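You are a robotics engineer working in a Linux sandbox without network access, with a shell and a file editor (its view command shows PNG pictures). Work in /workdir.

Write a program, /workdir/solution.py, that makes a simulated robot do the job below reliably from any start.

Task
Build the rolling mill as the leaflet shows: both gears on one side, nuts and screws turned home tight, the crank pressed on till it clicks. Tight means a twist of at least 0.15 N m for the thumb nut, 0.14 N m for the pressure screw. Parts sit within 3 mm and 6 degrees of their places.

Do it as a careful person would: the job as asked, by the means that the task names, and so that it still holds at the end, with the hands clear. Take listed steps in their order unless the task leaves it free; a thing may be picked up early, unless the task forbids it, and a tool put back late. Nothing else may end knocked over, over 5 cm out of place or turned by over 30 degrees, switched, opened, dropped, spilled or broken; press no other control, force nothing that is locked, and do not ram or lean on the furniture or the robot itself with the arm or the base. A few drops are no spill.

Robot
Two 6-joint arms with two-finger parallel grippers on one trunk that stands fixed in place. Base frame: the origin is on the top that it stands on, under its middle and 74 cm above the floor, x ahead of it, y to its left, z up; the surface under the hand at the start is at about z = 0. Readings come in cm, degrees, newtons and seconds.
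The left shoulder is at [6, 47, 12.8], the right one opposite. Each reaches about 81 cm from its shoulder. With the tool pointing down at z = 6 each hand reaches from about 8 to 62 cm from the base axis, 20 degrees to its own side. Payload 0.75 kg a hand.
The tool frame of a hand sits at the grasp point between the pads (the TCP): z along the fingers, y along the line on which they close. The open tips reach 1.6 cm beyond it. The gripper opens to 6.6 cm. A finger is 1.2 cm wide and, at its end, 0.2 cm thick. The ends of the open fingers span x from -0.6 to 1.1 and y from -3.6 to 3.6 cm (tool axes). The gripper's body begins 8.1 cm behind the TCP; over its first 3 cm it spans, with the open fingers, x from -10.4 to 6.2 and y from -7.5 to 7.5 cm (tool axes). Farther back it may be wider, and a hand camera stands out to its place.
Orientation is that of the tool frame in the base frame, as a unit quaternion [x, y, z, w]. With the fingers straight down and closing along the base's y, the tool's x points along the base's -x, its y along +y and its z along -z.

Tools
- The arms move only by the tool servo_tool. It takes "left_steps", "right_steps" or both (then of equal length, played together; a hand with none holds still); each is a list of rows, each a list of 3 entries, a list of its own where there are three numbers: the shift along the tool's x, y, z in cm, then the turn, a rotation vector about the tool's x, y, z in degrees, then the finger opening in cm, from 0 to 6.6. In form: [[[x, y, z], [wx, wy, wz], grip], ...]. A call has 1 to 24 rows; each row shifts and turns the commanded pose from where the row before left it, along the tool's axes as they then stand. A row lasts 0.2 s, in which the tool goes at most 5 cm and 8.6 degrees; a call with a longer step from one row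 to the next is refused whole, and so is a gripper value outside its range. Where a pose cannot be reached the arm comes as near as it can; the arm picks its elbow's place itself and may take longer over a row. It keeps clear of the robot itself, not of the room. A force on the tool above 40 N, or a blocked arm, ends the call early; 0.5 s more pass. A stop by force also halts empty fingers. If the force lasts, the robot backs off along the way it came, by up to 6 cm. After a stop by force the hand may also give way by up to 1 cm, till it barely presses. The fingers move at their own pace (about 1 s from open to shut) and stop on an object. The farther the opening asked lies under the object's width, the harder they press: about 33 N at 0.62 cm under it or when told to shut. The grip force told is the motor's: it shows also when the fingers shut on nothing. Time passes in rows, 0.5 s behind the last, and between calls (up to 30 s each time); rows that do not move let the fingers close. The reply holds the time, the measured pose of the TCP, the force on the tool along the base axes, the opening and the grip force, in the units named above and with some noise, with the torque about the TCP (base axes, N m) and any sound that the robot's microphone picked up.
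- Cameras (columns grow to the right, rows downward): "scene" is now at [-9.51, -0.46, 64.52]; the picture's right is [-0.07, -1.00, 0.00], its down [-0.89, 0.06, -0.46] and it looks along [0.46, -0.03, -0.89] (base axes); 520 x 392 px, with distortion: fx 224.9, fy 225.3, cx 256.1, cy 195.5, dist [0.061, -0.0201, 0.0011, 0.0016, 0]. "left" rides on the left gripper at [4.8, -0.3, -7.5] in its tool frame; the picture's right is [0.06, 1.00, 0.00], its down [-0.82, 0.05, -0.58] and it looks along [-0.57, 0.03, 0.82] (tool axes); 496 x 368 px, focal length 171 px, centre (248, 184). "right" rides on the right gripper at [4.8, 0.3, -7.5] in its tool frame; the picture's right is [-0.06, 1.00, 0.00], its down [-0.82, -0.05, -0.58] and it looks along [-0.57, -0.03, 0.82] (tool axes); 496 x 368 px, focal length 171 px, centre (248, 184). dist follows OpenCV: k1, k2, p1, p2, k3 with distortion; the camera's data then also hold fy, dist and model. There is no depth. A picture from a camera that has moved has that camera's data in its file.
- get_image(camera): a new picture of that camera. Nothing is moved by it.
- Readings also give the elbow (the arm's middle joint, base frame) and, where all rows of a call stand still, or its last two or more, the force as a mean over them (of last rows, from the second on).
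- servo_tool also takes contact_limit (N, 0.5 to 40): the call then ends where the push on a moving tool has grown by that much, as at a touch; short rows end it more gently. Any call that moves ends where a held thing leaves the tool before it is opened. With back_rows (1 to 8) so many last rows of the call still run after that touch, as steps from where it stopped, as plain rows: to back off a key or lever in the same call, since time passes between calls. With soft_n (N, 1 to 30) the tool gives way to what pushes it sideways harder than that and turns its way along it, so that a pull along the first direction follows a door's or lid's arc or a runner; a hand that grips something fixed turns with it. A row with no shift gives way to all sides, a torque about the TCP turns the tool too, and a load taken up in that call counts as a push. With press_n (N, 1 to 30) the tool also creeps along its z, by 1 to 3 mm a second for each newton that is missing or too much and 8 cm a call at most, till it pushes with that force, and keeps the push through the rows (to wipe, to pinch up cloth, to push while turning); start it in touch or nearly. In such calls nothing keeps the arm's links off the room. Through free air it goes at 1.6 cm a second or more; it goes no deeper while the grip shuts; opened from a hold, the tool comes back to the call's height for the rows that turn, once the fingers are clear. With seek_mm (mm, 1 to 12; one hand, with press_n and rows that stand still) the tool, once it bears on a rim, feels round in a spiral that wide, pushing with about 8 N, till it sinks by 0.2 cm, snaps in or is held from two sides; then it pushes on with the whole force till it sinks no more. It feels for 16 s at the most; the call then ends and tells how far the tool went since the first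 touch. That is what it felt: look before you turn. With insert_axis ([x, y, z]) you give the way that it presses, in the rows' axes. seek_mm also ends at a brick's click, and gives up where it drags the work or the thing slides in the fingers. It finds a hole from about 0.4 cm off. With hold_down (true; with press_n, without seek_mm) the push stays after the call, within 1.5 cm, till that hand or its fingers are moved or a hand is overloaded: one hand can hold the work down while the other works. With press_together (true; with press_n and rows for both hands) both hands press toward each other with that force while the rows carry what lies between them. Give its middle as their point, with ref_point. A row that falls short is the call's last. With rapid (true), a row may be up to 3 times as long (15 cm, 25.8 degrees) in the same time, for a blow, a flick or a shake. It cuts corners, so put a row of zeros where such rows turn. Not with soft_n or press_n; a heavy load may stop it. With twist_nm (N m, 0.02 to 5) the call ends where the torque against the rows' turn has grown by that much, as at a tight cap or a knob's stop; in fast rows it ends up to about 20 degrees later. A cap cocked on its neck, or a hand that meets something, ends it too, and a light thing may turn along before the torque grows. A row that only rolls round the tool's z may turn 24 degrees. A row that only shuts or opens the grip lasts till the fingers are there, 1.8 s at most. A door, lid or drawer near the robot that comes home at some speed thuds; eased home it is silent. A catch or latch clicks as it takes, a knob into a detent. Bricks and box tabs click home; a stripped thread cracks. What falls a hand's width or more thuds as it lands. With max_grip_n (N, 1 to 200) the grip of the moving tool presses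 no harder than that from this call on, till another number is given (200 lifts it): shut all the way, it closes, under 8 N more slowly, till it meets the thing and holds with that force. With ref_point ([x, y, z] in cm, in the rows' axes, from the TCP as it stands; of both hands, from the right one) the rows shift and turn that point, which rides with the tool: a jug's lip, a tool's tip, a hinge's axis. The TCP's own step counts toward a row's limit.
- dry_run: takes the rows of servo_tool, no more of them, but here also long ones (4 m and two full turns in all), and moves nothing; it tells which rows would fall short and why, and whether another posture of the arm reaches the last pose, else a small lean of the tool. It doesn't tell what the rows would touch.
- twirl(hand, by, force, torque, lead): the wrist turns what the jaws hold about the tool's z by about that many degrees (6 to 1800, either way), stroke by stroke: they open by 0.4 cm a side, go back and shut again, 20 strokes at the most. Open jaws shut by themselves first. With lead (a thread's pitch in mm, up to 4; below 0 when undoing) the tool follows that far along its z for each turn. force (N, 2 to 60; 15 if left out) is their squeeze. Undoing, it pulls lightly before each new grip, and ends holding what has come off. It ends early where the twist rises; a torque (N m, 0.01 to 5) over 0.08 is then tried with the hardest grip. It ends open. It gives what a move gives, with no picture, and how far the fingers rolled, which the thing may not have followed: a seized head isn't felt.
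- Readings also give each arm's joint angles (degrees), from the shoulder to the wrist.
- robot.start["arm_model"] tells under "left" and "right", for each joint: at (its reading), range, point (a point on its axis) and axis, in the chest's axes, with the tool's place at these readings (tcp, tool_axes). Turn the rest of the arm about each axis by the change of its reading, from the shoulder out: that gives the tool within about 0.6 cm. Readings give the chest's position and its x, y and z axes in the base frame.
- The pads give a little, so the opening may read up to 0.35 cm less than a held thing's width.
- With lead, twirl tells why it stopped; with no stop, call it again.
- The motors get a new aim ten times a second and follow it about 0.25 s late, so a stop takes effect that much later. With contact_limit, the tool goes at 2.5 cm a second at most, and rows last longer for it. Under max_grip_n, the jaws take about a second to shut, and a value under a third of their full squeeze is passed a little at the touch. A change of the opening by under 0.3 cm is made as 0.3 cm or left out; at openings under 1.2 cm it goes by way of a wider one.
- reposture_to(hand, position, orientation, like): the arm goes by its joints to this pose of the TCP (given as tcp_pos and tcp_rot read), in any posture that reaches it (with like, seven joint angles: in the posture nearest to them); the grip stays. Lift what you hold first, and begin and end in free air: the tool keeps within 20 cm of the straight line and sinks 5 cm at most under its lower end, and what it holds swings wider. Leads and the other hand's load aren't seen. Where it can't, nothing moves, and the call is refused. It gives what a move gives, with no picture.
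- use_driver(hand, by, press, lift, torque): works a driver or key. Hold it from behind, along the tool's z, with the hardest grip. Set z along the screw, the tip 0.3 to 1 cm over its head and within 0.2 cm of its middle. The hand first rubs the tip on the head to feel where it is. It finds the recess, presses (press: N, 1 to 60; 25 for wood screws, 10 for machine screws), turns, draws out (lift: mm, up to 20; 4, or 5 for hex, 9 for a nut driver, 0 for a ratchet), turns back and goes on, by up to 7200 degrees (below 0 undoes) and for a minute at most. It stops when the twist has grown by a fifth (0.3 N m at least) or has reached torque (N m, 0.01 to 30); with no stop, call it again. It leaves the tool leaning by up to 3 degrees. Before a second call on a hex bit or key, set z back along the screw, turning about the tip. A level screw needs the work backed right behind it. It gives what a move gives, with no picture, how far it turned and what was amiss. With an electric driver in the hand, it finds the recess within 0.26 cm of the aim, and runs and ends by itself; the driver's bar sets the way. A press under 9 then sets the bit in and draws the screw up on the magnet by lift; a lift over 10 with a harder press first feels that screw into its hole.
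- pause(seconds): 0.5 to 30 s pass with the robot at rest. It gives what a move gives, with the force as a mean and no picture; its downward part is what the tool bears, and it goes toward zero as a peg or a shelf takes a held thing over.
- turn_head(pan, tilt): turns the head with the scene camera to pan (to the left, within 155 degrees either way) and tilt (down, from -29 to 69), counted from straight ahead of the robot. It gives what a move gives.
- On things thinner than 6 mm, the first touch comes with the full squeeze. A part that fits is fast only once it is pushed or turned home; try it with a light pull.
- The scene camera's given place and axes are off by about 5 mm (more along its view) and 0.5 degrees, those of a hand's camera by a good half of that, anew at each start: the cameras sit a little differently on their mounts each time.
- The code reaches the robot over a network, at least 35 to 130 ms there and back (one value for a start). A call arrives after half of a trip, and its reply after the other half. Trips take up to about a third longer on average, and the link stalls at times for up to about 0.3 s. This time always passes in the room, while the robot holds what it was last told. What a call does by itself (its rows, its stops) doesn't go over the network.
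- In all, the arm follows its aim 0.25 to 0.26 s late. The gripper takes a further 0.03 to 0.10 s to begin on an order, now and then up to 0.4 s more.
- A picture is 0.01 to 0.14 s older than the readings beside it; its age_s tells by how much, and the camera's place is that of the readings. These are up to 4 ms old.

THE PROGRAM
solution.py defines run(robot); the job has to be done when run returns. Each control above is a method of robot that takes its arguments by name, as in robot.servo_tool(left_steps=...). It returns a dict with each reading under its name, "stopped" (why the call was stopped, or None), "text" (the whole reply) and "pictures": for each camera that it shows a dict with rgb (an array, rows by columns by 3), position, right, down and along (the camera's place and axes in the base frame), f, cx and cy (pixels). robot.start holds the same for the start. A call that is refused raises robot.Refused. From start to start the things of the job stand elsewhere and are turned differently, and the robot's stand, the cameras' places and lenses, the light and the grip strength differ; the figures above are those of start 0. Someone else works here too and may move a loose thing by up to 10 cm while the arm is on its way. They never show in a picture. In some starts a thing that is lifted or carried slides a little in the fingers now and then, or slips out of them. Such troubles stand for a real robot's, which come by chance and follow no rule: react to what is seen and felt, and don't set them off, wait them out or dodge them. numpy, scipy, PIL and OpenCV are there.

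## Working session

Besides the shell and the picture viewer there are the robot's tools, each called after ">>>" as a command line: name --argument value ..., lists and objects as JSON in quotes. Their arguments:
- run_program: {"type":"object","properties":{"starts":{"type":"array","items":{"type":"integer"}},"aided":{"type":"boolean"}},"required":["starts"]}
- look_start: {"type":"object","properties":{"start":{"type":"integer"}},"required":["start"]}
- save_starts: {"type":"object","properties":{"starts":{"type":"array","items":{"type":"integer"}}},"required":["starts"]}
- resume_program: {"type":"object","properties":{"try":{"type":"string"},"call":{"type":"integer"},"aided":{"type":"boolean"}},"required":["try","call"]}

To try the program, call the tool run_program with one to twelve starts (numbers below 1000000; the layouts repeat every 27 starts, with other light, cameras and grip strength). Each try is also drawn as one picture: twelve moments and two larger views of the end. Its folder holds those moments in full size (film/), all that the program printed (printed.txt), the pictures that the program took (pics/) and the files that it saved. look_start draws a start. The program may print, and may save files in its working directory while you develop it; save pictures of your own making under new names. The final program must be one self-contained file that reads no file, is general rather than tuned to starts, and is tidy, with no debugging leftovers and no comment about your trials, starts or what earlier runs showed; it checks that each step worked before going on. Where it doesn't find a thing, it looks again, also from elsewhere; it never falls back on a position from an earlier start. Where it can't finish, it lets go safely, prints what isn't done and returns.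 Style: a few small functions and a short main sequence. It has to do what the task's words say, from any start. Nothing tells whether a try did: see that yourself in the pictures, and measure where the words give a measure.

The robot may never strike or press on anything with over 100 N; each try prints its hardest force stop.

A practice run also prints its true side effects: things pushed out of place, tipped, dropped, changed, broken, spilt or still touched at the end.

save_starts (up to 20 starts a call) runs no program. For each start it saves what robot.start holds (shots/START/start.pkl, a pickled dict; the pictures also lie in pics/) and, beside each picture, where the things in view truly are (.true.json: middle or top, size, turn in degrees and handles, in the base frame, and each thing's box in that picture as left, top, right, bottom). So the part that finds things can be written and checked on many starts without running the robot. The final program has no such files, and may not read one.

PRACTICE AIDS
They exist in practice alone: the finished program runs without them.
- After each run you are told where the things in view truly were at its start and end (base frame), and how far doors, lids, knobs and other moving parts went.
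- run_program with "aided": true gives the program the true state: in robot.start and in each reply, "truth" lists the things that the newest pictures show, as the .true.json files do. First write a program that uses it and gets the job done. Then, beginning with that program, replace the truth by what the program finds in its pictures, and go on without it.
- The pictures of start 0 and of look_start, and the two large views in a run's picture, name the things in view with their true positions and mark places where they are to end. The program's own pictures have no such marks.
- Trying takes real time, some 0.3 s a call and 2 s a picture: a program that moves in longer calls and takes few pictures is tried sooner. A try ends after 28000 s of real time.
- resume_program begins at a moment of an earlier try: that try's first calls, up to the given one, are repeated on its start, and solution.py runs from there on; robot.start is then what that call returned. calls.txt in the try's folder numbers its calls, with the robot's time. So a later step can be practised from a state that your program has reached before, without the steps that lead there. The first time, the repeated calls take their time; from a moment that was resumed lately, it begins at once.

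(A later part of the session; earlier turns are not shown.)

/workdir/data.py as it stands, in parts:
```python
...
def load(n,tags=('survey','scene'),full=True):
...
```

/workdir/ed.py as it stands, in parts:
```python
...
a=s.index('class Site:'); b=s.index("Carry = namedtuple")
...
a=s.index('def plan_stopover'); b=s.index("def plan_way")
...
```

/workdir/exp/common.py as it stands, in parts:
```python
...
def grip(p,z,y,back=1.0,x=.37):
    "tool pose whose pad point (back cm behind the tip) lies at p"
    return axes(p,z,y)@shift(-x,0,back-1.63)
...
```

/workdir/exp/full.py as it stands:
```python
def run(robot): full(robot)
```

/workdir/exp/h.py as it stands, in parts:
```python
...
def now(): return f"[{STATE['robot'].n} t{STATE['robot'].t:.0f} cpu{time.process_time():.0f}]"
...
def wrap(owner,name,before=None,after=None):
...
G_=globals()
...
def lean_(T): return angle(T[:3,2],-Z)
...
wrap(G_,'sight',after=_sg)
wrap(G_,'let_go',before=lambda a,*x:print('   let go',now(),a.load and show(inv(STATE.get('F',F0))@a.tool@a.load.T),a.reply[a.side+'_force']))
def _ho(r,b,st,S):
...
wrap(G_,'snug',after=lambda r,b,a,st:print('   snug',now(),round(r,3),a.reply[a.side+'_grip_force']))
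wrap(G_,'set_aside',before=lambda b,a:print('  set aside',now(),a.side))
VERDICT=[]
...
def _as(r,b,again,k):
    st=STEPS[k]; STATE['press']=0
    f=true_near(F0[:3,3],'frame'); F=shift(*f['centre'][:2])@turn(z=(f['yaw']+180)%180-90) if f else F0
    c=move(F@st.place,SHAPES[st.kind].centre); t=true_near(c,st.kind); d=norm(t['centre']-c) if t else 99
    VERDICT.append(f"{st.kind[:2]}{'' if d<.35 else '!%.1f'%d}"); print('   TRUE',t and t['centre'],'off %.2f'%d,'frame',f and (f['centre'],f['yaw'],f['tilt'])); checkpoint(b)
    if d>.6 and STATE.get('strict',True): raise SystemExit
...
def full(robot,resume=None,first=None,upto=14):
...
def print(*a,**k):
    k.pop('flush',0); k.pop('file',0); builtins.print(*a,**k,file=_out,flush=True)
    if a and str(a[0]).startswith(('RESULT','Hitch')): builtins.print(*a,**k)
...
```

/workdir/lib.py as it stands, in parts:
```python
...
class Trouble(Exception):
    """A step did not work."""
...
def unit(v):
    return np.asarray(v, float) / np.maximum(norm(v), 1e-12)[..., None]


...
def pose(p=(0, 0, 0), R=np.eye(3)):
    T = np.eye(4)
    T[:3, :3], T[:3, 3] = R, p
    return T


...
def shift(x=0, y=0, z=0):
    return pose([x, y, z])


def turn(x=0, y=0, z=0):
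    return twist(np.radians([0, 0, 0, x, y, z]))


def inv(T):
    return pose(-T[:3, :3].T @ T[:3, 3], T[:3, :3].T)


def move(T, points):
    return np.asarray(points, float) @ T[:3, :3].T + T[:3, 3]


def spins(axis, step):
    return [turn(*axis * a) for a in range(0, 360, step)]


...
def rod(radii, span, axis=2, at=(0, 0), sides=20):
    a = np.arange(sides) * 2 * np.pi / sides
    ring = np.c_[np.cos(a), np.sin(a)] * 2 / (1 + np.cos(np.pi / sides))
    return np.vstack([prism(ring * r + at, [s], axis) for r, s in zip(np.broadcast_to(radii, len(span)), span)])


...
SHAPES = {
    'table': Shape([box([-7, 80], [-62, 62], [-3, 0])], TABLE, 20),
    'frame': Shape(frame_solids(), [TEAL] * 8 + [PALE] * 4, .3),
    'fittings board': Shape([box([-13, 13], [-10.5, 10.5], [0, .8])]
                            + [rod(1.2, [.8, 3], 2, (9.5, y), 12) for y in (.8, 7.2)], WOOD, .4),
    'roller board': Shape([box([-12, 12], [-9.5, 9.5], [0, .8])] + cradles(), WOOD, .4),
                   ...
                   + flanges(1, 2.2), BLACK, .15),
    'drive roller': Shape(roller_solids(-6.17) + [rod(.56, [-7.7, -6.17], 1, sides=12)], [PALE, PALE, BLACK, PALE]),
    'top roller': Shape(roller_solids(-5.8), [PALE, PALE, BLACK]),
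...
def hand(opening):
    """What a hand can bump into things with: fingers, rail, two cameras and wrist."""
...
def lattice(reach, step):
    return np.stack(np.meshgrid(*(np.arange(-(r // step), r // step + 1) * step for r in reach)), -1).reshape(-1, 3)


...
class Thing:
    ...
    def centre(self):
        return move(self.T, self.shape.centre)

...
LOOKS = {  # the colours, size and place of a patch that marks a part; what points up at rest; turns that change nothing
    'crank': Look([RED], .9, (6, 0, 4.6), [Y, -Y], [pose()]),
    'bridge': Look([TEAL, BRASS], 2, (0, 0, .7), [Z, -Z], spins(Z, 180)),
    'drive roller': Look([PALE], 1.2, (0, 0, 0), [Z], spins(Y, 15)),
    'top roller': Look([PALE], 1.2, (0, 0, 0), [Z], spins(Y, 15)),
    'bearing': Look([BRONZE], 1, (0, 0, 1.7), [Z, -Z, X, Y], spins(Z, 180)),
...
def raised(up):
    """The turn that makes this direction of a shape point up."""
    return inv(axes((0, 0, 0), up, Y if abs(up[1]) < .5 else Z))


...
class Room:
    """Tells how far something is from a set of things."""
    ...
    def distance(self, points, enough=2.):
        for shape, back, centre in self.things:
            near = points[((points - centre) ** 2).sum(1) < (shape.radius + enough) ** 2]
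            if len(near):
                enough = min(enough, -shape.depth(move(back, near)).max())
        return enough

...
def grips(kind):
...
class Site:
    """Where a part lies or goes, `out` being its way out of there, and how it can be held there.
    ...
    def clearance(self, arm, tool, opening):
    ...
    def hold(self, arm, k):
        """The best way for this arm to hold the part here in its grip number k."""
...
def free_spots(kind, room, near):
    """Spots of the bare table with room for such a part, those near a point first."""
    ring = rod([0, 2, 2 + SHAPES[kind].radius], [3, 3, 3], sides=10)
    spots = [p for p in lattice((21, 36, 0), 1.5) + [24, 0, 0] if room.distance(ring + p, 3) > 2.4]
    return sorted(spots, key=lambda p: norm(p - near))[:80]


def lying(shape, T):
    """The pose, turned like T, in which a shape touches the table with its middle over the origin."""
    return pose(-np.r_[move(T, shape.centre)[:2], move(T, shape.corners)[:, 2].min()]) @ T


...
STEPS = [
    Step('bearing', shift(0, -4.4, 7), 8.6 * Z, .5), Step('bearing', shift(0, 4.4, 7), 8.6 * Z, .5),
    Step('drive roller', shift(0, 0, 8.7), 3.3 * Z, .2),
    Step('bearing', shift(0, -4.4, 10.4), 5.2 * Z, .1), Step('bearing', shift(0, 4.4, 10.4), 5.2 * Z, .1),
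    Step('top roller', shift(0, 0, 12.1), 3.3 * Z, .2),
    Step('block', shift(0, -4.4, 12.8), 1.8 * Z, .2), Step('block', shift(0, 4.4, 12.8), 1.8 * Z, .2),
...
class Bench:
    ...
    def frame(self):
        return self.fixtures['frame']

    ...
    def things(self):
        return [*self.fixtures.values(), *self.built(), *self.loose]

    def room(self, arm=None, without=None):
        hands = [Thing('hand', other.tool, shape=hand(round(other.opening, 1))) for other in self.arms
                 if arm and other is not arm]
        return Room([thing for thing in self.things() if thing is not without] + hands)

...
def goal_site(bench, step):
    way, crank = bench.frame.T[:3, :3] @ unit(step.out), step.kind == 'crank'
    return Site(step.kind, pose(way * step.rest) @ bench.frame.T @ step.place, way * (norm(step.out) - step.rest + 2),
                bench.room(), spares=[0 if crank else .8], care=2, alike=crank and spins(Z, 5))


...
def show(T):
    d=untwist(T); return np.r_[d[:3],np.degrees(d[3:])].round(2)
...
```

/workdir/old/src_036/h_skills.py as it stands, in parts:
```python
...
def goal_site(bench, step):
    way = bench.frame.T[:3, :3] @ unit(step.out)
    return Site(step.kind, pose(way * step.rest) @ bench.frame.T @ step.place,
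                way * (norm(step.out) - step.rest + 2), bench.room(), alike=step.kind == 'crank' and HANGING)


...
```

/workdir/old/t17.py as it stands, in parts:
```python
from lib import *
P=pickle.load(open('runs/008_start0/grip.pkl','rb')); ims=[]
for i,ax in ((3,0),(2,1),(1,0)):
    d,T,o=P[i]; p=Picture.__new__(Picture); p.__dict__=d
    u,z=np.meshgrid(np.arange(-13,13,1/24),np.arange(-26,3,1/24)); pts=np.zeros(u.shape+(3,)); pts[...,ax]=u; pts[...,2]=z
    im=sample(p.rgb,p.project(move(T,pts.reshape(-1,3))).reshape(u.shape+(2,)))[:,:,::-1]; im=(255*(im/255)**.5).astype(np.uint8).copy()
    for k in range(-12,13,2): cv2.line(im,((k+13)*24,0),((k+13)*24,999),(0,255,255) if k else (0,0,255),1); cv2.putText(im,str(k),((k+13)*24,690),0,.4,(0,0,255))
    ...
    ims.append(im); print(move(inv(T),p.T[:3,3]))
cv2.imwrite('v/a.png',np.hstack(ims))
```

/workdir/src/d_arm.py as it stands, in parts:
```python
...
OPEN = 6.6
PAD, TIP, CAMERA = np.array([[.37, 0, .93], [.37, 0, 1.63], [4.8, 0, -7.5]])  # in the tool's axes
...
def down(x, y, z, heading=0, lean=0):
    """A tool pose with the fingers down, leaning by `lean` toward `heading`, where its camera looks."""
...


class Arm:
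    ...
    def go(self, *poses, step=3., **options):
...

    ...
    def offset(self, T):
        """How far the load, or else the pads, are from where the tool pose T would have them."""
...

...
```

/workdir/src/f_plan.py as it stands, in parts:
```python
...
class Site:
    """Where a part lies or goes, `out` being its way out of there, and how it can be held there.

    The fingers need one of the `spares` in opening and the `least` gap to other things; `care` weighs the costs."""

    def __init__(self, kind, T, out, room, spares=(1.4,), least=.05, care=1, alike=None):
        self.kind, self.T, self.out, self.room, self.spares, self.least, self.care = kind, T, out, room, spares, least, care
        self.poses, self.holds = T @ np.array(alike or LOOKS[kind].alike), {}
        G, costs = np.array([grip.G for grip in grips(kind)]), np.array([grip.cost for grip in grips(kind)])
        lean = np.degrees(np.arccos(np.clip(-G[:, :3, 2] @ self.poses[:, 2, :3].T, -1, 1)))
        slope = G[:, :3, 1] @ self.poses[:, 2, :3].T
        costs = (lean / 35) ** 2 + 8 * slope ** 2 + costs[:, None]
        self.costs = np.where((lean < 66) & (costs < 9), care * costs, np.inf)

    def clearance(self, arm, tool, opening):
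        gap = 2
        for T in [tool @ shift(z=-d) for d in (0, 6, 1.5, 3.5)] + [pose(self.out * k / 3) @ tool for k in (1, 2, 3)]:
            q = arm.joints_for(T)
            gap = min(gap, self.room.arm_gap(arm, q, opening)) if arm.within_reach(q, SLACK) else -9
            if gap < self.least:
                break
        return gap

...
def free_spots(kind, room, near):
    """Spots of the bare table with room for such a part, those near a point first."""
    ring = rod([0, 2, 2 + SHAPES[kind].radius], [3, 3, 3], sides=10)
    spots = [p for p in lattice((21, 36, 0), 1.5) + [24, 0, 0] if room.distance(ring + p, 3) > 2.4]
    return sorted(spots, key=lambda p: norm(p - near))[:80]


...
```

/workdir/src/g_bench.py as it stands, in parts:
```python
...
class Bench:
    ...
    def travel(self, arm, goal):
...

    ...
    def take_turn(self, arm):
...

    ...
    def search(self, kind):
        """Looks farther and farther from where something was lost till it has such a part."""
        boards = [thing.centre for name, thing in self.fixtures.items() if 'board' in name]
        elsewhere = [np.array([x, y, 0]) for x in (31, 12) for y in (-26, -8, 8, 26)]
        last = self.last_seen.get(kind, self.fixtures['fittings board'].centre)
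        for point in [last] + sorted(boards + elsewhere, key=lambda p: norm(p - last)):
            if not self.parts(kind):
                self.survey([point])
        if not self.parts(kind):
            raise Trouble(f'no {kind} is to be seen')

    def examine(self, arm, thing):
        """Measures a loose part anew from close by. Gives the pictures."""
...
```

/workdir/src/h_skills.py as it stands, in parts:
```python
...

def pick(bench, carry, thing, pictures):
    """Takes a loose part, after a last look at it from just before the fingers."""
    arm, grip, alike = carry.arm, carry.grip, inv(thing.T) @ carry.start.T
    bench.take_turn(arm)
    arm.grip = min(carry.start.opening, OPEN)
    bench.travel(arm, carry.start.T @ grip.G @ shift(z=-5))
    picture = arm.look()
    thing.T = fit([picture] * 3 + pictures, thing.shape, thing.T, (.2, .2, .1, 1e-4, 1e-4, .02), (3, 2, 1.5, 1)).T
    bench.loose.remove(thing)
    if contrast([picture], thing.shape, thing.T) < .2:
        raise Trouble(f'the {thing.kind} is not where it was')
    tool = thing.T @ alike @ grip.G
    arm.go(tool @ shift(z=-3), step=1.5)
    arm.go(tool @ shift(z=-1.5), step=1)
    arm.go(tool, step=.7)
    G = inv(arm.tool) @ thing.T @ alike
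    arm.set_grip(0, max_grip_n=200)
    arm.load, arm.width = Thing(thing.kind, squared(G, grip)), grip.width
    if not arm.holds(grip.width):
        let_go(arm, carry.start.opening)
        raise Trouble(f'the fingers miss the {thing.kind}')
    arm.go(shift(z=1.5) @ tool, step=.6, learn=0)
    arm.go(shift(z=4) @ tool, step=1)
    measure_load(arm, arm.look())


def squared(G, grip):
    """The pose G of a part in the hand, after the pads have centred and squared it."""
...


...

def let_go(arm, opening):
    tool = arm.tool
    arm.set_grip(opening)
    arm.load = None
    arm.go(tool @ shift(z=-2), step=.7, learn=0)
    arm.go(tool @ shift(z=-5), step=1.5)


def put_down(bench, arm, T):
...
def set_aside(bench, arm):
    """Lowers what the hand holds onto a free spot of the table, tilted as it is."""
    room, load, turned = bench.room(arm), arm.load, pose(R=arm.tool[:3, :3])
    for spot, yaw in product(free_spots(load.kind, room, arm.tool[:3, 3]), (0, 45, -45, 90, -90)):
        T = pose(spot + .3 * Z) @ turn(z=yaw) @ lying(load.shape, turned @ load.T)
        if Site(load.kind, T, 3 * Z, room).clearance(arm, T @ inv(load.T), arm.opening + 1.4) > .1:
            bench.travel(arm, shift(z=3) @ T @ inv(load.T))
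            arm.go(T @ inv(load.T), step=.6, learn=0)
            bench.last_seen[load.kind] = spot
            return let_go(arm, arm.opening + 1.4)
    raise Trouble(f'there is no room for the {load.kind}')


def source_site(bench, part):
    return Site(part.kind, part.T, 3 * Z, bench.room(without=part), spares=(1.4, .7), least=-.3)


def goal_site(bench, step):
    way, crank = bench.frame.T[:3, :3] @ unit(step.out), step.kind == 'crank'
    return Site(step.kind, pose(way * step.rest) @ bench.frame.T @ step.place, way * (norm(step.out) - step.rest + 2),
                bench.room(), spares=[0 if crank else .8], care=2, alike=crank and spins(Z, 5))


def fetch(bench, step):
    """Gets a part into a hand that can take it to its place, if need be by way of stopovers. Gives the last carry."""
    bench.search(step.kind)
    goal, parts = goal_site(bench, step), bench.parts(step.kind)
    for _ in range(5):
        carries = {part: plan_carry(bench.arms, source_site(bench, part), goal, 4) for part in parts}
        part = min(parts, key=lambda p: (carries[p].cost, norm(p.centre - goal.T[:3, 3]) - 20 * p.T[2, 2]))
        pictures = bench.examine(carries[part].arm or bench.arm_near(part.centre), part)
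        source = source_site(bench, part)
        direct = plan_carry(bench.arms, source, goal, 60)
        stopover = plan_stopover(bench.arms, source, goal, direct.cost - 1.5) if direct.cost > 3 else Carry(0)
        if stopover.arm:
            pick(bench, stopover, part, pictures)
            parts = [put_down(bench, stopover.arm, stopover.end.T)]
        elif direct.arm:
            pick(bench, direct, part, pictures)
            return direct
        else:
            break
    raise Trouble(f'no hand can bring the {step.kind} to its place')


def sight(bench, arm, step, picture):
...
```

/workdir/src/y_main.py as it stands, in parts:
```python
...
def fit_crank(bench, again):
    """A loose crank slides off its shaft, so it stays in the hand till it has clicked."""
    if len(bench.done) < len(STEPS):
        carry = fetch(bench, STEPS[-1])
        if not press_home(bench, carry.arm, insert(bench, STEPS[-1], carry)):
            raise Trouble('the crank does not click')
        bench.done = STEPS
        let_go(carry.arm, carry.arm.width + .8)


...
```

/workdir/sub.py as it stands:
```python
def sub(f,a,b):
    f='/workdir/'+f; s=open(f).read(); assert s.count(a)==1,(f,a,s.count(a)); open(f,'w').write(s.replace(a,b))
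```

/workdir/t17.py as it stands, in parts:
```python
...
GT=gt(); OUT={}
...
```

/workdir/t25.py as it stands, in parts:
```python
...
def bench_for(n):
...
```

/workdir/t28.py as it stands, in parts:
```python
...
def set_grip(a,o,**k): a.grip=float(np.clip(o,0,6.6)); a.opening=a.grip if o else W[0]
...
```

```bash
cd /workdir; cat > t34.py <<'E'
from t25 import *
import lib
ims=[]
for n in eval(sys.argv[1]):
    b=bench_for(n); b.done=STEPS[:4]
    b.loose=[t for t in b.loose if t.kind not in('bearing','drive roller')]
    goal=goal_site(b,STEPS[4]); room=b.room()
    im=np.full((560,800,3),255,np.uint8); P=lambda p:np.c_[400-np.atleast_2d(p)[:,1]*9,480-np.atleast_2d(p)[:,0]*9].astype(np.int32)
    for t in b.things():
        if t.kind!='table':
            for s in t.shape.solids: cv2.polylines(im,[cv2.convexHull(P(move(t.T,s)))],1,(0,0,0))
    for p in free_spots('bearing',room,goal.T[:3,3]):
        cv2.circle(im,tuple(P(p)[0].tolist()),2,(0,0,255),-1)
    cv2.putText(im,str(n),(10,30),0,1,(0,0,0),2)
    for p in lattice((21,12,0),3)+[24,0,0]:
        if room.distance(rod([0,2,2],[2.5,2.5,2.5])+p,3)<1.9: continue
        c=[]
        for yaw in (0,45,90,135):
            s=Site('bearing',pose(p)@turn(z=yaw),3*Z,room); ks=np.argsort(s.costs.min(1))[:14]
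            c.append(min(s.hold(b.arms[1],k).cost for k in ks)+min(s.hold(b.arms[0],k).cost for k in ks))
        cv2.putText(im,'%.1f'%min(c) if min(c)<9 else 'x',tuple((P(p)[0]+[-12,4]).tolist()),0,.38,(255,0,0),1,cv2.LINE_AA)
    ims.append(im)
cv2.imwrite('v/a.png',np.hstack(ims))
E
export OMP_NUM_THREADS=1 OPENBLAS_NUM_THREADS=1; time python3 t34.py "[6,13]"
```

```text
real	1m29.226s
user	1m1.189s
sys	0m0.167s
```

View /workdir/v/a.png

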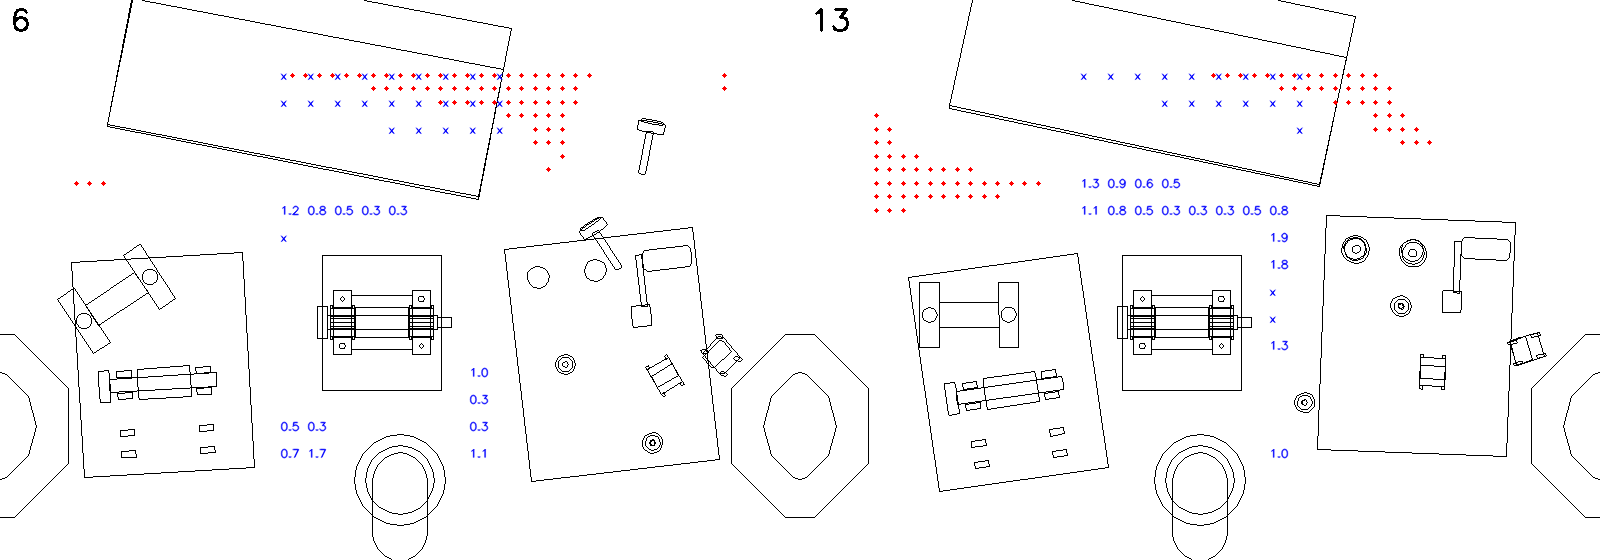

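```bash
cd /workdir; pkill -f t28.py; cat > ed.py <<'E'
from sub import sub
sub('src/f_plan.py',"""    ring = rod([0, 2, 2 + SHAPES[kind].radius], [3, 3, 3], sides=10)
    spots = [p for p in lattice((21, 36, 0), 1.5) + [24, 0, 0] if room.distance(ring + p, 3) > 2.4]
""","""    radius = SHAPES[kind].radius
    column = rod([0, radius / 2, radius, 2, 2, 2], [1.5, 1.5, 1.5, 6, 10, 14], sides=10)
    spots = [p for p in lattice((20, 36, 0), 2) + [24, 0, 0] if room.distance(column + p) > 1.45]
""")
E
python3 ed.py; ./build.sh exp/h.py exp/full.py; export OMP_NUM_THREADS=1 OPENBLAS_NUM_THREADS=1; cat v/p0.txt v/p1.txt | tail -n +7 | cut -c1-400 | grep -v -E "^(5|17|15) "; python3 t31.py v/fail5_7.pkl v/fail8_7.pkl | sed 's/np.float64//g'; cat > t35.py <<'E'
from t25 import *
for n in (5,6,8,13,14,17,22):
    for k,T,m,t in GT[n]:
        if k=='block' and t['tilt']>5: print(n,t['centre'],t['tilt'],t['yaw'],'fit up',T[2,:3],'Z',T[:3,2],'Y',T[:3,1],round(m,2))
    for k,T,s in pickle.load(open(f'v/found{n}.pkl','rb')):
        if k=='block' and T[2,2]<.99: print('     found',move(T,SHAPES[k].centre),'up',T[2,:3],'Z',T[:3,2],'Y',T[:3,1],round(s,2))
E
python3 t35.py; sed -n 1,30p t17.py
```

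```text
9 |be R1>0:0.3 |be L19>20:5.3 L0>0:0.2 [10s] |dr L6>0:1.0 |be R0>0:0.4 |be R29>30:6.3 |to L0>0:0.3 |bl R1>0:0.7 |bl R30>30:5.5 |br L10>10:0.8 |nu R7>10:0.6 |nu R19>20:2.2 [17s] |sc R29>60:6.7 [17s] |sc L50>40:12.3 L40>50:5.5 [64s] |cr R30>45:6.3 [10s] 714
== v/fail5_7.pkl
block [ 10.5 -35.5   1.2] up [0.58 0.03 0.81] X [-0.62  0.53  0.58] score 1.00 low -0.16 r_base 12.4
  n 60 ok 0
   r 55 w 2.7 lean 55 z [ 0.62 -0.53 -0.58] y [ 0.64  0.77 -0.03] c 2.4 base -1.19 [((0.1), 'robot'), ((0.27), 'nut')] clr -1.19
   r 18 w 2.7 lean 55 z [ 0.62 -0.53 -0.58] y [ 0.64  0.77 -0.03] c 2.4 base -1.19 [((0.1), 'robot'), ((0.27), 'nut')] clr -1.19
   r 21 w 2.7 lean 45 z [ 0.53 -0.46 -0.71] y [-0.64 -0.77  0.03] c 1.9 base -1.27 [((0.02), 'table'), ((0.05), 'robot')] clr -1.27
   r 52 w 2.7 lean 45 z [ 0.53 -0.46 -0.71] y [-0.64 -0.77  0.03] c 1.9 base -1.27 [((0.02), 'table'), ((0.05), 'robot')] clr -1.27
== v/fail8_7.pkl
block [  8.9 -34.3   1.7] up [ 0.12 -0.32  0.94] X [-0.81  0.58  0.12] score 1.00 low 0.10 r_base 13.0
  n 18 ok 0
   r 27 w 2.7 lean 46 z [ 0.68 -0.24 -0.69] y [-0.58 -0.75 -0.32] c 2.8 base -0.77 [((0.39), 'table'), ((0.59), 'robot')] clr -0.77
   r 46 w 2.7 lean 46 z [ 0.68 -0.24 -0.69] y [-0.58 -0.75 -0.32] c 2.8 base -0.77 [((0.39), 'table'), ((0.59), 'robot')] clr -0.77
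   r 25 w 2.7 lean 55 z [ 0.75 -0.34 -0.57] y [-0.58 -0.75 -0.32] c 3.6 base -0.31 [((-1.45), 'table'), ((0.14), 'fittings board')] clr -1.45
   r 48 w 2.7 lean 55 z [ 0.75 -0.34 -0.57] y [-0.58 -0.75 -0.32] c 3.6 base -0.31 [((-1.45), 'table'), ((0.14), 'fittings board')] clr -1.45
5 [10.6, -35.3, 1.3] 41 -130.0 fit up [-0.62 -0.15  0.77] Z [0.4  0.5  0.77] Y [-0.65  0.74 -0.15] 0.44
     found [ 10.53 -35.46   1.21] up [0.58 0.03 0.81] Z [ 0.46 -0.35  0.81] Y [-0.64 -0.77  0.03] 0.28
6 [14.0, -35.4, 1.6] 26 136.0 fit up [-0.35 -0.26  0.9 ] Z [-0.07 -0.43  0.9 ] Y [ 0.7  -0.66 -0.26] 0.52
     found [ 13.91 -35.49   1.56] up [0.35 0.26 0.9 ] Z [-0.08 -0.43  0.9 ] Y [-0.69  0.67  0.26] 0.55
8 [8.8, -34.3, 1.6] 21 51.0 fit up [ 0.09 -0.32  0.94] Z [-0.11 -0.32  0.94] Y [-0.57 -0.76 -0.32] 0.56
     found [  8.86 -34.32   1.65] up [ 0.12 -0.32  0.94] Z [-0.1  -0.33  0.94] Y [-0.58 -0.75 -0.32] 0.5
13 [14.6, -36.2, 1.3] 41 -165.0 fit up [-0.62  0.07  0.78] Z [ 0.11 -0.61  0.78] Y [0.96 0.27 0.07] 0.34
     found [ 14.46 -36.03   1.49] up [ 0.62 -0.05  0.78] Z [ 0.13 -0.61  0.78] Y [-0.96 -0.27 -0.05] 0.38
14 [12.5, -35.0, 1.3] 41 162.0 fit up [ 0.59 -0.09  0.8 ] Z [ 0.54 -0.25  0.8 ] Y [-0.29 -0.95 -0.09] 0.41
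     found [ 12.46 -35.03   1.33] up [0.67 0.   0.74] Z [-0.19 -0.64  0.74] Y [-0.96  0.29  0.  ] 0.52
17 [11.7, -35.3, 1.3] 41 -155.0 fit up [0.15 0.6  0.78] Z [-0.58  0.22  0.78] Y [ 0.8  -0.04  0.6 ] 0.45
     found [ 11.74 -35.46   1.18] up [0.67 0.01 0.74] Z [ 0.29 -0.6   0.74] Y [-0.9  -0.43  0.01] 0.34
from data import *
import sys
GT=gt(); OUT={}
COUNT={'crank':1,'bridge':1,'drive roller':1,'top roller':1,'bearing':4,'nut':2,'block':2,'screw':2}
def diff(k,A,B):
    al=LOOKS[k].alike; sh=SHAPES[k]
    return norm(move(A,sh.centre)-move(B,sh.centre)),min(np.degrees(norm(untwist(inv(A)@B@S)[3:])) for S in (al if len(al)<3 else spins(Y if 'roller' in k else Z,2)))
def leaf(n,d):
    import json
    L=[t for t in d['truth'] if 'leaflet' in t['name']]
    return pose([*L[0]['centre'][:2],0])@turn(z=L[0]['yaw']+90) if L else shift(46,0,0)
if __name__=='__main__':
  for n in eval(sys.argv[1]):
    d=load(n,full=False); t0=time.time(); o=[]
    lf=leaf(n,d)
    known=[Thing('frame',F0),Thing('robot',pose()),Thing('leaflet',lf)]
    for k,c in COUNT.items():
        side='left' if k in('bridge','drive roller','top roller') else 'right'; s=1 if side=='left' else -1
        grid=np.mgrid[-6:48:.5,min(0,42*s):max(0,42*s):.5,.5:7.1:.5].transpose(1,2,3,0)
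        f=find(k,c,d[side],known,grid); known+=f[:c]; r=[]
        for i,th in enumerate(f[:c+1]):
            e,a=min(diff(k,th.T,T) for kk,T,m,t in GT[n] if kk==k)
            r.append(f'({th.score:.2f})' if i>=c else f'{th.score:.2f}'+(f'!{e:.1f}/{a:.0f}' if e>.25 or a>6 else ''))
        o.append(k[:2]+' '+' '.join(r)+(' MISSING' if len(f)<c else ''))
    OUT[n]=[(t.kind,t.T,t.score) for t in known[3:]]
    print(n,' | '.join(o),round(time.time()-t0),flush=True)
    pickle.dump(OUT[n],open(f'v/found{n}.pkl','wb'))
```

```bash
cd /workdir; cat > ed.py <<'E'
from sub import sub
sub('src/h_skills.py',"product(free_spots(load.kind, room, arm.tool[:3, 3]), (0, 45, -45, 90, -90)):","product(free_spots(load.kind, room, [29, 12 * arm.sign, 0]), (0, 45, -45, 90, -90)):")
sub('src/h_skills.py',"least=-.3)","least=-.15)")
sub('src/h_skills.py','''def goal_site(bench, step):''','''def clear_out(bench, part):
    """Takes a part that offers no proper grip in any way that the fingers fit round it, and lays it in the open."""
    site, corners, ways = source_site(bench, part), move(part.T, part.shape.corners), []
    middle = np.r_[part.centre[:2], corners[:, 2].min() + 1.2]
    for arm, heading, lean in product(bench.arms, range(0, 360, 10), range(-40, 41, 10)):
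        across = (corners - middle) @ down(0, 0, 0, heading)[:3, 1]
        tool = down(*middle, heading, lean) @ shift(y=(across.min() + across.max()) / 2) @ pose(-PAD)
        opening = min(np.ptp(across) + .8, OPEN)
        gap = min(site.clearance(arm, tool, opening), Room([part]).gap(hand(round(opening, 1)), tool), .35)
        ways.append((gap - (lean / 100) ** 2 - opening / 10, gap, arm, tool, opening))
    _, gap, arm, tool, opening = max(ways, key=lambda way: way[0])
    if gap < site.least:
        raise Trouble(f'no hand can get at the {part.kind}')
    bench.take_turn(arm)
    arm.grip = opening
    bench.travel(arm, tool @ shift(z=-5))
    bench.loose.remove(part)
    arm.width = close_in(arm, tool) + .1
    if arm.width < .5:
        raise Trouble(f'the fingers miss the {part.kind}')
    arm.load = Thing(part.kind, inv(tool) @ part.T)
    arm.go(shift(z=4) @ tool, step=.7, learn=0)
    set_aside(bench, arm)


def goal_site(bench, step):''')
sub('src/h_skills.py','''def pick(bench''','''def close_in(arm, tool):
    """Brings the open fingers to a pose and shuts them. Gives their opening."""
    for back, step in ((3, 1.5), (1.5, 1), (0, .7)):
        arm.go(tool @ shift(z=-back), step=step)
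    arm.set_grip(0, max_grip_n=200)
    return arm.opening


def pick(bench''')
sub('src/h_skills.py','''    arm.go(tool @ shift(z=-3), step=1.5)
    arm.go(tool @ shift(z=-1.5), step=1)
    arm.go(tool, step=.7)
    G = inv(arm.tool) @ thing.T @ alike
    arm.set_grip(0, max_grip_n=200)
    arm.load, arm.width = Thing(thing.kind, squared(G, grip)), grip.width
''','''    close_in(arm, tool)
    arm.load, arm.width = Thing(thing.kind, squared(inv(arm.tool) @ thing.T @ alike, grip)), grip.width
''')
sub('src/h_skills.py','''    bench.search(step.kind)
    goal, parts = goal_site(bench, step), bench.parts(step.kind)
    for _ in range(5):
''','''    goal, parts = goal_site(bench, step), []
    for _ in range(6):
        parts = parts or bench.search(step.kind)
''')
sub('src/h_skills.py','''        else:
            break
    raise Trouble(f'no hand can bring''','''        else:
            clear_out(bench, part)
            parts = []
    raise Trouble(f'no hand can bring''')
sub('src/g_bench.py','''            raise Trouble(f'no {kind} is to be seen')
''','''            raise Trouble(f'no {kind} is to be seen')
        return self.parts(kind)
''')
sub('src/g_bench.py','''"""Looks farther and farther from where something was lost till it has such a part."""''','''"""Gives the loose parts of a kind. If none is known, looks farther and farther from where one was last."""''')
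sub('t28.py',"if __name__","""_sa=lib.set_aside
def sa_(b,a):
    LINE.append(f'OUT{a.side[0]}{lean(a.tool):.0f}'); k=a.load.kind; _sa(b,a); b.loose.append(Thing(k,pose(b.last_seen[k])@lying(SHAPES[k],raised(LOOKS[k].ups[-1]))))
lib.set_aside=sa_
if __name__""")
sub('t28.py',"W=[0];","W=[2];")
E
python3 ed.py; ./build.sh exp/h.py exp/full.py; export OMP_NUM_THREADS=1 OPENBLAS_NUM_THREADS=1; rm -f v/fail*; (timeout 3000 python3 t28.py "[8,13,6,14,18,20,22,24,26,0,2,3,10,4]" > v/p0.txt 2>&1 &) ; (timeout 3000 python3 t28.py "[5,17,15,12,19,21,23,25,9,7,1,11,16]" > v/p1.txt 2>&1 &) ; sleep 570; cat v/p0.txt v/p1.txt
```

```text
8 |be R1>0:0.3 |be R1>0:0.6 L0>0:0.4 [8s] |dr L2>0:0.9 |be R1>0:0.4 |be R1>0:0.6 L0>0:0.4 |to L1>0:0.3 |bl R2>0:0.7 |bl OUTr10 R11>30:1.7 L0>0:0.5 [9s] |br L0>0:0.8 |nu R0>0:0.6 |nu R17>20:1.4 |sc R18>20:1.0 |sc R14>10:7.2 R40>50:5.6 [62s] |cr R29>45:6.2 [10s] 795
13 |be R1>0:0.3 |be R9>10:0.7v1 L0>0:0.4 [11s] |dr L2>0:0.9 |be R3>0:0.4 |be R3>0:0.9 L0>0:0.4 |to L3>0:0.3 |bl R3>0:0.7 |bl R22>60:8.0 L0>0:0.6 |br L0>0:0.8 |nu R1>0:0.6 [12s] |nu R16>20:2.5 [25s] |sc R18>20:1.0 |sc R21>20:1.7 |cr R40>50:8.5 715
6 |be R1>0:0.3 |be L17>0:0.8 |dr L3>0:1.0 |be R4>0:0.4 |be R0>0:1.0 L10>10:0.6 |to L7>0:0.5 |bl R1>0:0.8 |bl R18>30:4.1 L0>0:0.6 |br L1>0:1.0 |nu R1>0:0.7 |nu R18>20:2.3 [8s] |sc R37>50:7.5 [25s] |sc R33>60:7.0 [35s] |cr R40>50:8.5 [9s] 707
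14 |be R1>0:0.3 |be R0>0:0.6 L0>0:0.5 |dr L3>0:0.9 |be R0>0:0.3 |be R0>0:0.9 L10>10:0.6 |to L7>0:0.4 |bl R2>0:0.6 |bl R28>20:9.6 R40>50:4.9 L0>0:0.8 [14s] |br L7>0:1.1 |nu R10>10:0.7 [16s] |nu R1>40:4.5 [53s] |sc R45>30:4.7 [17s] |sc R32>60:7.2 [30s] |cr R1>0:20.2 R0>0:20.0 R0>0:20.0 R0>0:20.0 R0>0:20.0 R0>0:20.0 FAIL(no hand can bring the crank to its place; fetch) [34s] 907
5 |be R1>0:0.4 |be L16>10:4.9 L0>0:0.2 [9s] |dr L5>0:1.0 |be R2>0:0.6 |be R24>0:2.4 L10>10:0.5 |to L3>0:0.3 |bl R1>0:0.7 |bl OUTr10 R21>20:1.8 L10>10:0.8 [13s] |br L10>10:0.7 |nu R4>0:0.9 |nu R19>20:2.3 |sc R17>20:1.0 |sc R21>20:7.0 L60>30:4.5 [47s] |cr R19>55:8.0 858
17 |be R1>0:0.5 |be R15>20:1.5 L0>0:0.2 [8s] |dr L3>0:0.9 |be R10>10:0.5 |be R9>10:0.8 L0>0:0.3 |to L6>0:0.4 |bl R1>0:0.7 |bl R28>29:5.7 L31>10:1.7 [10s] |br L0>0:0.8 |nu R2>0:0.8 |nu R19>20:2.3 [14s] |sc R30>40:5.8 [9s] |sc R40>50:5.5 [20s] |cr R30>45:6.5 724
15 |be R0>0:0.4 |be L22>10:1.8 |dr L1>0:0.9 |be R3>0:0.4 |be R0>0:0.6 L0>0:0.4 |to L5>0:0.4 |bl R1>0:0.7 |bl R1>0:1.2 L0>0:0.6 |br L0>0:0.7 |nu R9>10:0.6 |nu R24>20:11.7 L50>40:6.0 [143s] |sc R19>20:1.0 |sc R2>20:8.9 L30>60:6.9 [77s] |cr R30>45:6.3 822
```

```bash
cd /workdir; tail -n +5 v/p0.txt; tail -n +4 v/p1.txt; pgrep -fa t28.py; export OMP_NUM_THREADS=1 OPENBLAS_NUM_THREADS=1; cat > t36.py <<'E'
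from t25 import *
for n in (14,13,0):
    b=bench_for(n); b.done=STEPS[:13]; b.loose=b.parts('crank'); goal=goal_site(b,STEPS[13]); R=b.arms[1]
    print(n,show(b.fixtures['leaflet'].T))
    for k,g in enumerate(grips('crank')):
        for a in b.arms:
            h=goal.hold(a,k)
            if h.cost<99: tool=h.T@g.G; print('  ',a.side,g.G[:3,2],g.G[:3,0],'%.1f'%h.cost,'lean %.0f'%lean(tool),tool[:3,2])
E
python3 t36.py
```

```text
18 |be R1>0:0.4 |be R9>10:0.6 L0>0:0.3 |dr L1>0:0.9 |be R1>0:0.4 |be R33>20:3.4 L0>0:0.2 |to L3>0:0.3 |bl R1>0:0.7 |bl R10>10:1.4 L0>0:0.6 [8s] |br L1>0:1.6 |nu R1>0:0.7 |nu OUTr10 L15>0:14.4 L60>30:6.2 [169s] |sc R18>5:8.9 L40>50:6.0 [57s] |sc R41>50:6.7 [35s] |cr R40>50:8.3 [8s] 911
20 |be R1>0:0.4 |be R18>0:1.6 L0>0:0.4 [10s] |dr L6>0:1.0 |be R1>0:0.5 |be R0>0:0.8 L0>0:0.4 [8s] |to L5>0:0.3 |bl R1>0:0.7 |bl R0>0:1.3 L0>0:0.7 |br L0>0:0.7 |nu R9>10:0.8 |nu R19>20:2.0 [9s] |sc R18>20:1.0 |sc R19>20:1.7 |cr R30>45:6.4 736
22 |be R1>0:0.3 |be R29>30:6.8 [10s] |dr L3>0:0.9 |be R1>0:0.4 |be R30>30:6.6 |to L6>0:0.4 |bl R1>0:0.7 |bl OUTr20 R21>20:2.0 L0>0:0.9 [9s] |br L1>0:0.8 |nu R9>10:0.7 |nu R20>20:1.7 |sc R16>20:1.0 |sc R20>20:1.7 |cr R40>50:8.1 688
24 |be R1>0:0.4 |be R8>10:0.9 L0>0:0.4 |dr L5>0:1.0 |be R1>0:0.4 |be R22>20:37.2 R50>40:8.3 L0>0:0.3 [10s] |to L1>0:0.3 |bl R0>0:0.7 |bl R9>10:1.1 L0>0:0.6 |br L1>0:0.8 |nu R1>0:0.7 |nu R39>50:5.8 [80s] |sc R43>50:7.1 [25s] |sc R2>0:6.0 R40>50:5.6 [54s] |cr R29>45:6.2 846
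26 |be R1>0:0.3 |be R1>0:1.0 L0>0:0.9 [9s] |dr L3>0:0.9 |be R0>0:0.4 |be R1>0:1.0 L10>10:0.7 |to L1>0:0.3 |bl R1>0:0.7 |bl R0>0:1.5 L0>0:1.0 [9s] |br L10>10:0.7 |nu R2>0:0.7 [14s] |nu R22>20:2.5 [28s] |sc R2>0:5.6 R40>50:5.5 [20s] |sc R12>5:7.4 R40>50:5.6 [27s] |cr R40>50:7.8 788
0 |be R1>0:0.4 |be R9>10:0.7 L0>0:0.3 |dr L7>0:1.1 |be R2>0:0.5 |be R1>0:0.8 L0>0:0.5 |to L3>0:0.3 |bl R1>0:0.7 |bl R1>0:1.3 L0>0:0.7 |br L0>0:0.8 |nu R9>10:0.7 [14s] |nu R1>0:3.4 L0>0:0.6 [43s] |sc R42>50:8.0 [36s] |sc R3>20:13.3 L0>0:5.9 R40>50:5.6 [75s] |cr R30>45:6.5 [9s] 843
2 |be R0>0:0.4 |be R9>10:0.6 L0>0:0.2 [10s] |dr L5>0:1.0 |be R1>0:0.4 |be R21>20:1.7 L0>0:0.2 |to L6>0:0.4 |bl R1>0:0.7 |bl R1>0:1.2 L0>0:0.6 |br L0>0:0.8 |nu R10>10:0.7 |nu R21>20:2.0 [10s] |sc R19>20:1.0 |sc R18>20:1.6 |cr R20>55:8.0 743
3 |be R1>0:0.4 |be R14>10:1.1 L0>0:0.4 [8s] |dr L3>0:0.9 |be R3>0:0.5 |be R23>20:1.9 L0>0:0.2 |to L7>0:0.4 |bl R4>0:0.7 |bl R1>0:2.8 L0>0:0.6 |br L1>0:1.5 |nu R10>10:0.7 |nu R18>20:2.1 |sc R17>20:1.1 |sc R18>20:5.3 R60>30:4.6 [67s] |cr R30>45:7.4 783
10 |be R1>0:0.4 |be R10>10:0.7 L0>0:0.4 |dr L7>0:1.1 |be R1>0:0.6 |be R1>0:35.2 R50>40:8.4 L10>10:0.5 [14s] |to L1>0:0.3 |bl R1>0:0.7 |bl R1>0:1.3 L0>0:0.7 |br L0>0:0.9 |nu R8>10:0.7 |nu R20>20:2.2 [11s] |sc R17>20:1.0 |sc R41>50:5.7 [26s] |cr R29>45:6.4 [8s] 766
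12 |be R0>0:0.5 |be R10>10:1.0 L0>0:0.3 [9s] |dr L4>0:1.0 |be R3>0:0.5 |be R21>20:1.3 L0>0:0.2 |to L7>0:0.4 |bl R2>0:0.7 |bl R4>0:1.2 L0>0:0.7 |br L1>0:1.6 |nu R6>10:0.7 [12s] |nu L17>20:3.2 [16s] |sc R6>0:6.4 L40>50:6.1 [72s] |sc R10>10:6.0 L40>50:5.7 [54s] |cr R18>55:8.2 898
19 |be R0>0:0.4 |be R1>0:0.6 L0>0:0.4 |dr L6>0:1.0 |be R1>0:0.5 |be R0>0:0.8 L0>0:0.4 |to L6>0:0.4 |bl R2>0:0.6 |bl R1>0:1.3 L0>0:0.6 |br L1>0:0.7 |nu R9>10:0.7 |nu L17>20:2.1 |sc R18>20:1.0 |sc R19>20:1.7 |cr R29>45:6.4 768
21 |be R0>0:0.5 |be R1>0:0.7 L0>0:0.4 |dr L6>0:1.0 |be R4>0:35.3 R50>40:8.5 R10>10:0.6 [12s] |be R31>30:2.1 L0>0:0.2 |to L7>0:0.4 |bl R1>0:0.7 |bl R1>0:1.3 L0>0:0.7 |br L10>10:0.8 |nu R9>10:0.7 |nu R18>20:2.2 [12s] |sc R17>20:0.9 |sc R20>20:1.9 |cr R30>45:6.7 836
23 |be R0>0:0.4 |be R10>10:0.6 L0>0:0.3 |dr L1>0:0.9 |be R4>0:0.4 |be R21>10:1.9 L0>0:0.3 |to L2>0:0.3 |bl R1>0:0.6 |bl R1>0:1.3 L0>0:0.7 |br L8>0:0.9 |nu R1>0:0.8 |nu L9>10:7.5 L50>40:6.1 [125s] |sc R37>40:3.8 [13s] |sc R40>50:5.5 [20s] |cr R30>45:6.3 812
25 |be R0>0:0.3 |be L20>20:2.0 |dr L5>0:1.0 |be R2>0:0.4 |be R8>10:0.7 L0>0:0.3 |to L7>0:0.4 |bl R2>0:0.7 |bl R11>10:1.9 L0>0:0.6 |br L0>0:0.8 |nu R1>0:0.7 |nu R18>20:1.7 |sc R18>20:1.0 |sc R16>60:6.5 [28s] |cr R30>45:6.2 697
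9 |be R1>0:0.3 |be R8>10:0.7 L0>0:0.3 |dr L6>0:1.0 |be R0>0:0.4 |be R9>10:0.9 L0>0:0.3 |to L0>0:0.3 |bl R1>0:0.7 |bl R1>0:1.4 L0>0:0.7 |br L10>10:0.8 |nu R7>10:0.6 |nu R19>20:2.2 [19s] |sc R29>60:6.7 [36s] |sc R40>50:12.6 L40>50:5.8 [73s] |cr R30>45:6.3 806
7 |be R1>0:0.3 |be L21>0:1.3 |dr L5>0:1.0 |be R1>0:0.4 |be R10>10:0.8 L0>0:0.3 |to L6>0:0.5 |bl R1>0:0.7 |bl R10>10:1.3 L0>0:0.6 |br L0>0:0.9 |nu R1>0:0.7 |nu R19>20:1.6 |sc R16>20:1.0 |sc R25>50:4.7 [25s] |cr R19>55:7.9 729
1 |be R1>0:0.4 |be R10>10:1.0 L0>0:0.4 [8s] |dr L2>0:0.9 |be R0>0:0.5 |be R10>10:0.9 L10>10:0.5 |to L1>0:0.3 |bl R0>0:0.7 |bl R1>0:1.3 L0>0:0.7 |br L10>10:0.7 |nu R9>10:0.8 |nu R20>20:1.9 [9s] |sc R7>5:7.0 R40>50:5.5 [33s] |sc R39>40:4.3 [23s] |cr R30>45:6.4 [8s] 772
11 |be R1>0:0.3 |be L15>10:1.5 |dr L1>0:0.9 |be R1>0:0.4 |be R31>30:4.4 L0>0:0.3 |to L3>0:0.4 |bl R1>0:0.7 |bl R10>10:1.6 L0>0:0.6 |br L20>20:1.8 |nu R1>0:0.7 |nu R21>20:2.2 [13s] |sc R18>20:1.1 |sc R18>20:1.6 |cr R40>50:8.1 721
16 |be R0>0:0.4 |be R8>10:0.7 L0>0:0.3 |dr L4>0:1.0 |be R0>0:0.4 |be R8>10:0.9 L0>0:0.3 |to L6>0:0.5 |bl R1>0:0.7 |bl R1>0:1.4 L0>0:0.7 |br L9>10:0.9 |nu R10>10:0.7 |nu R19>20:2.4 [18s] |sc R16>20:1.0 |sc R19>20:1.8 |cr R30>45:6.4 753
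8788 timeout 3000 python3 t28.py [8,13,6,14,18,20,22,24,26,0,2,3,10,4]
14 [ 44.4  10.8   0.    0.    0.  -13. ]
13 [ 46.4   5.3   0.    0.    0.  -12. ]
   right [-0.64 -0.77  0.  ] [ 0.77 -0.64  0.  ] 6.0 lean 50 [-0.77 -0.   -0.64]
0 [46.7 14.4  0.   0.   0.  14. ]
   right [-0.64 -0.77  0.  ] [ 0.77 -0.64  0.  ] 6.2 lean 50 [-0.77 -0.   -0.64]
   right [-0.64 -0.77  0.  ] [-0.77  0.64  0.  ] 5.2 lean 45 [-0.71 -0.   -0.71]
   right [-0.5  -0.87  0.  ] [ 0.87 -0.5   0.  ] 7.1 lean 55 [-0.82 -0.   -0.57]
   right [-0.5  -0.87  0.  ] [-0.87  0.5   0.  ] 5.4 lean 45 [-0.71 -0.   -0.71]
   right [-0.34 -0.94  0.  ] [ 0.94 -0.34  0.  ] 7.4 lean 55 [-0.82 -0.   -0.57]
   right [-0.34 -0.94  0.  ] [-0.94  0.34  0.  ] 6.2 lean 50 [-0.77 -0.   -0.64]
   right [-0.17 -0.98  0.  ] [ 0.98 -0.17  0.  ] 10.0 lean 65 [-0.91 -0.   -0.42]
   right [-0.17 -0.98  0.  ] [-0.98  0.17  0.  ] 7.3 lean 55 [-0.82 -0.   -0.57]
```

```bash
cd /workdir; pkill -f t28.py; cat > ed.py <<'E'
from sub import sub
sub('src/f_plan.py','''    The fingers need one of the `spares` in opening and the `least` gap to other things; `care` weighs the costs."""

    def __init__(self, kind, T, out, room, spares=(1.4,), least=.05, care=1, alike=None):
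        self.kind, self.T, self.out, self.room, self.spares, self.least, self.care = kind, T, out, room, spares, least, care
        self.poses, self.holds = T @ np.array(alike or LOOKS[kind].alike), {}
''','''    The hand needs one of the `spares` in opening, the `least` gap to other things and room to draw `back`.
    All costs are weighed by `care`."""

    def __init__(self, kind, T, out, room, spares=(1.4,), least=.05, back=5.5, care=1, alike=None):
        self.kind, self.T, self.out, self.room = kind, T, out, room
        self.spares, self.least, self.back, self.care = spares, least, back, care
        self.poses, self.holds = T @ np.array(alike or LOOKS[kind].alike), {}
''')
sub('src/f_plan.py',"[tool @ shift(z=-d) for d in (0, 6, 1.5, 3.5)]","[tool @ shift(z=-self.back * k) for k in (0, 1, .3, .6)]")
sub('src/h_skills.py',"""    way, crank = bench.frame.T[:3, :3] @ unit(step.out), step.kind == 'crank'
""","""    way = bench.frame.T[:3, :3] @ unit(step.out)
    needs = dict(spares=[0], back=2, alike=spins(Z, 5)) if step.kind == 'crank' else dict(spares=[.8])
""")
sub('src/h_skills.py',"spares=[0 if crank else .8], care=2, alike=crank and spins(Z, 5))","care=2, **needs)")
sub('src/h_skills.py',"""def let_go(arm, opening):""","""def let_go(arm, opening, back=5):""")
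sub('src/h_skills.py',"""    arm.go(tool @ shift(z=-5), step=1.5)

""","""    arm.go(tool @ shift(z=-back), step=1.5)

""")
sub('src/y_main.py',"""        bench.done = STEPS
        let_go(carry.arm, carry.arm.width + .8)""","""        bench.done = STEPS
        let_go(carry.arm, carry.arm.width + .8, back=2)""")
sub('exp/h.py',"before=lambda a,*x:print('   let go'","before=lambda a,*x,**k:print('   let go'")
sub('exp/h.py',"wrap(G_,'set_aside',","wrap(G_,'clear_out',before=lambda b,p:print('  clear out',now(),p.kind,p.centre))\nwrap(G_,'close_in',after=lambda r,a,T:print('   closed',now(),r,'lean %.0f'%lean_(T),'off',a.offset(T)))\nwrap(G_,'set_aside',")
sub('exp/h.py',"    VERDICT.append(f\"{st.kind[:2]}","    if k==13 and t: d=np.hypot(np.hypot(*(t['centre']-move(F,(0,0,8.65)))[::2])-3,t['centre'][1]-c[1]+.1)\n    VERDICT.append(f\"{st.kind[:2]}")
E
python3 ed.py; ./build.sh exp/h.py exp/full.py; export OMP_NUM_THREADS=1 OPENBLAS_NUM_THREADS=1; sed -i 's/(14,13,0)/(14,13,6,18,4,11,22)/' t36.py; python3 t36.py
```

```text
14 [ 44.4  10.8   0.    0.    0.  -13. ]
   right [-0.64 -0.77  0.  ] [ 0.77 -0.64  0.  ] 6.2 lean 50 [-0.77 -0.   -0.64]
13 [ 46.4   5.3   0.    0.    0.  -12. ]
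   right [-0.64 -0.77  0.  ] [ 0.77 -0.64  0.  ] 6.0 lean 50 [-0.77 -0.   -0.64]
   right [-0.5  -0.87  0.  ] [ 0.87 -0.5   0.  ] 6.7 lean 55 [-0.82 -0.   -0.57]
   right [-0.34 -0.94  0.  ] [ 0.94 -0.34  0.  ] 7.0 lean 55 [-0.82 -0.   -0.57]
6 [ 44.7  10.1   0.    0.    0.  -11. ]
   right [-0.64 -0.77  0.  ] [ 0.77 -0.64  0.  ] 6.1 lean 50 [-0.77 -0.   -0.64]
18 [ 46.6   6.6   0.    0.    0.  -15. ]
   right [-0.64 -0.77  0.  ] [ 0.77 -0.64  0.  ] 6.1 lean 50 [-0.77 -0.   -0.64]
   right [-0.5  -0.87  0.  ] [ 0.87 -0.5   0.  ] 6.9 lean 55 [-0.82 -0.   -0.57]
   right [-0.34 -0.94  0.  ] [ 0.94 -0.34  0.  ] 7.2 lean 55 [-0.82 -0.   -0.57]
4 [ 44.6  -3.    0.    0.    0.  -17. ]
   right [-0.64 -0.77  0.  ] [ 0.77 -0.64  0.  ] 6.1 lean 50 [-0.77 -0.   -0.64]
   right [-0.5  -0.87  0.  ] [ 0.87 -0.5   0.  ] 6.9 lean 55 [-0.82 -0.   -0.57]
   right [-0.34 -0.94  0.  ] [ 0.94 -0.34  0.  ] 7.2 lean 55 [-0.82 -0.   -0.57]
11 [ 46.9   9.7   0.    0.    0.  -15. ]
   right [-0.64 -0.77  0.  ] [ 0.77 -0.64  0.  ] 6.0 lean 50 [-0.77 -0.   -0.64]
   right [-0.5  -0.87  0.  ] [ 0.87 -0.5   0.  ] 6.8 lean 55 [-0.82 -0.   -0.57]
   right [-0.34 -0.94  0.  ] [ 0.94 -0.34  0.  ] 7.1 lean 55 [-0.82 -0.   -0.57]
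22 [42.8  1.5  0.   0.   0.   3. ]
   right [-0.64 -0.77  0.  ] [ 0.77 -0.64  0.  ] 6.0 lean 50 [-0.77 -0.   -0.64]
   right [-0.5  -0.87  0.  ] [ 0.87 -0.5   0.  ] 6.8 lean 55 [-0.82 -0.   -0.57]
   right [-0.34 -0.94  0.  ] [ 0.94 -0.34  0.  ] 7.1 lean 55 [-0.82 -0.   -0.57]
```

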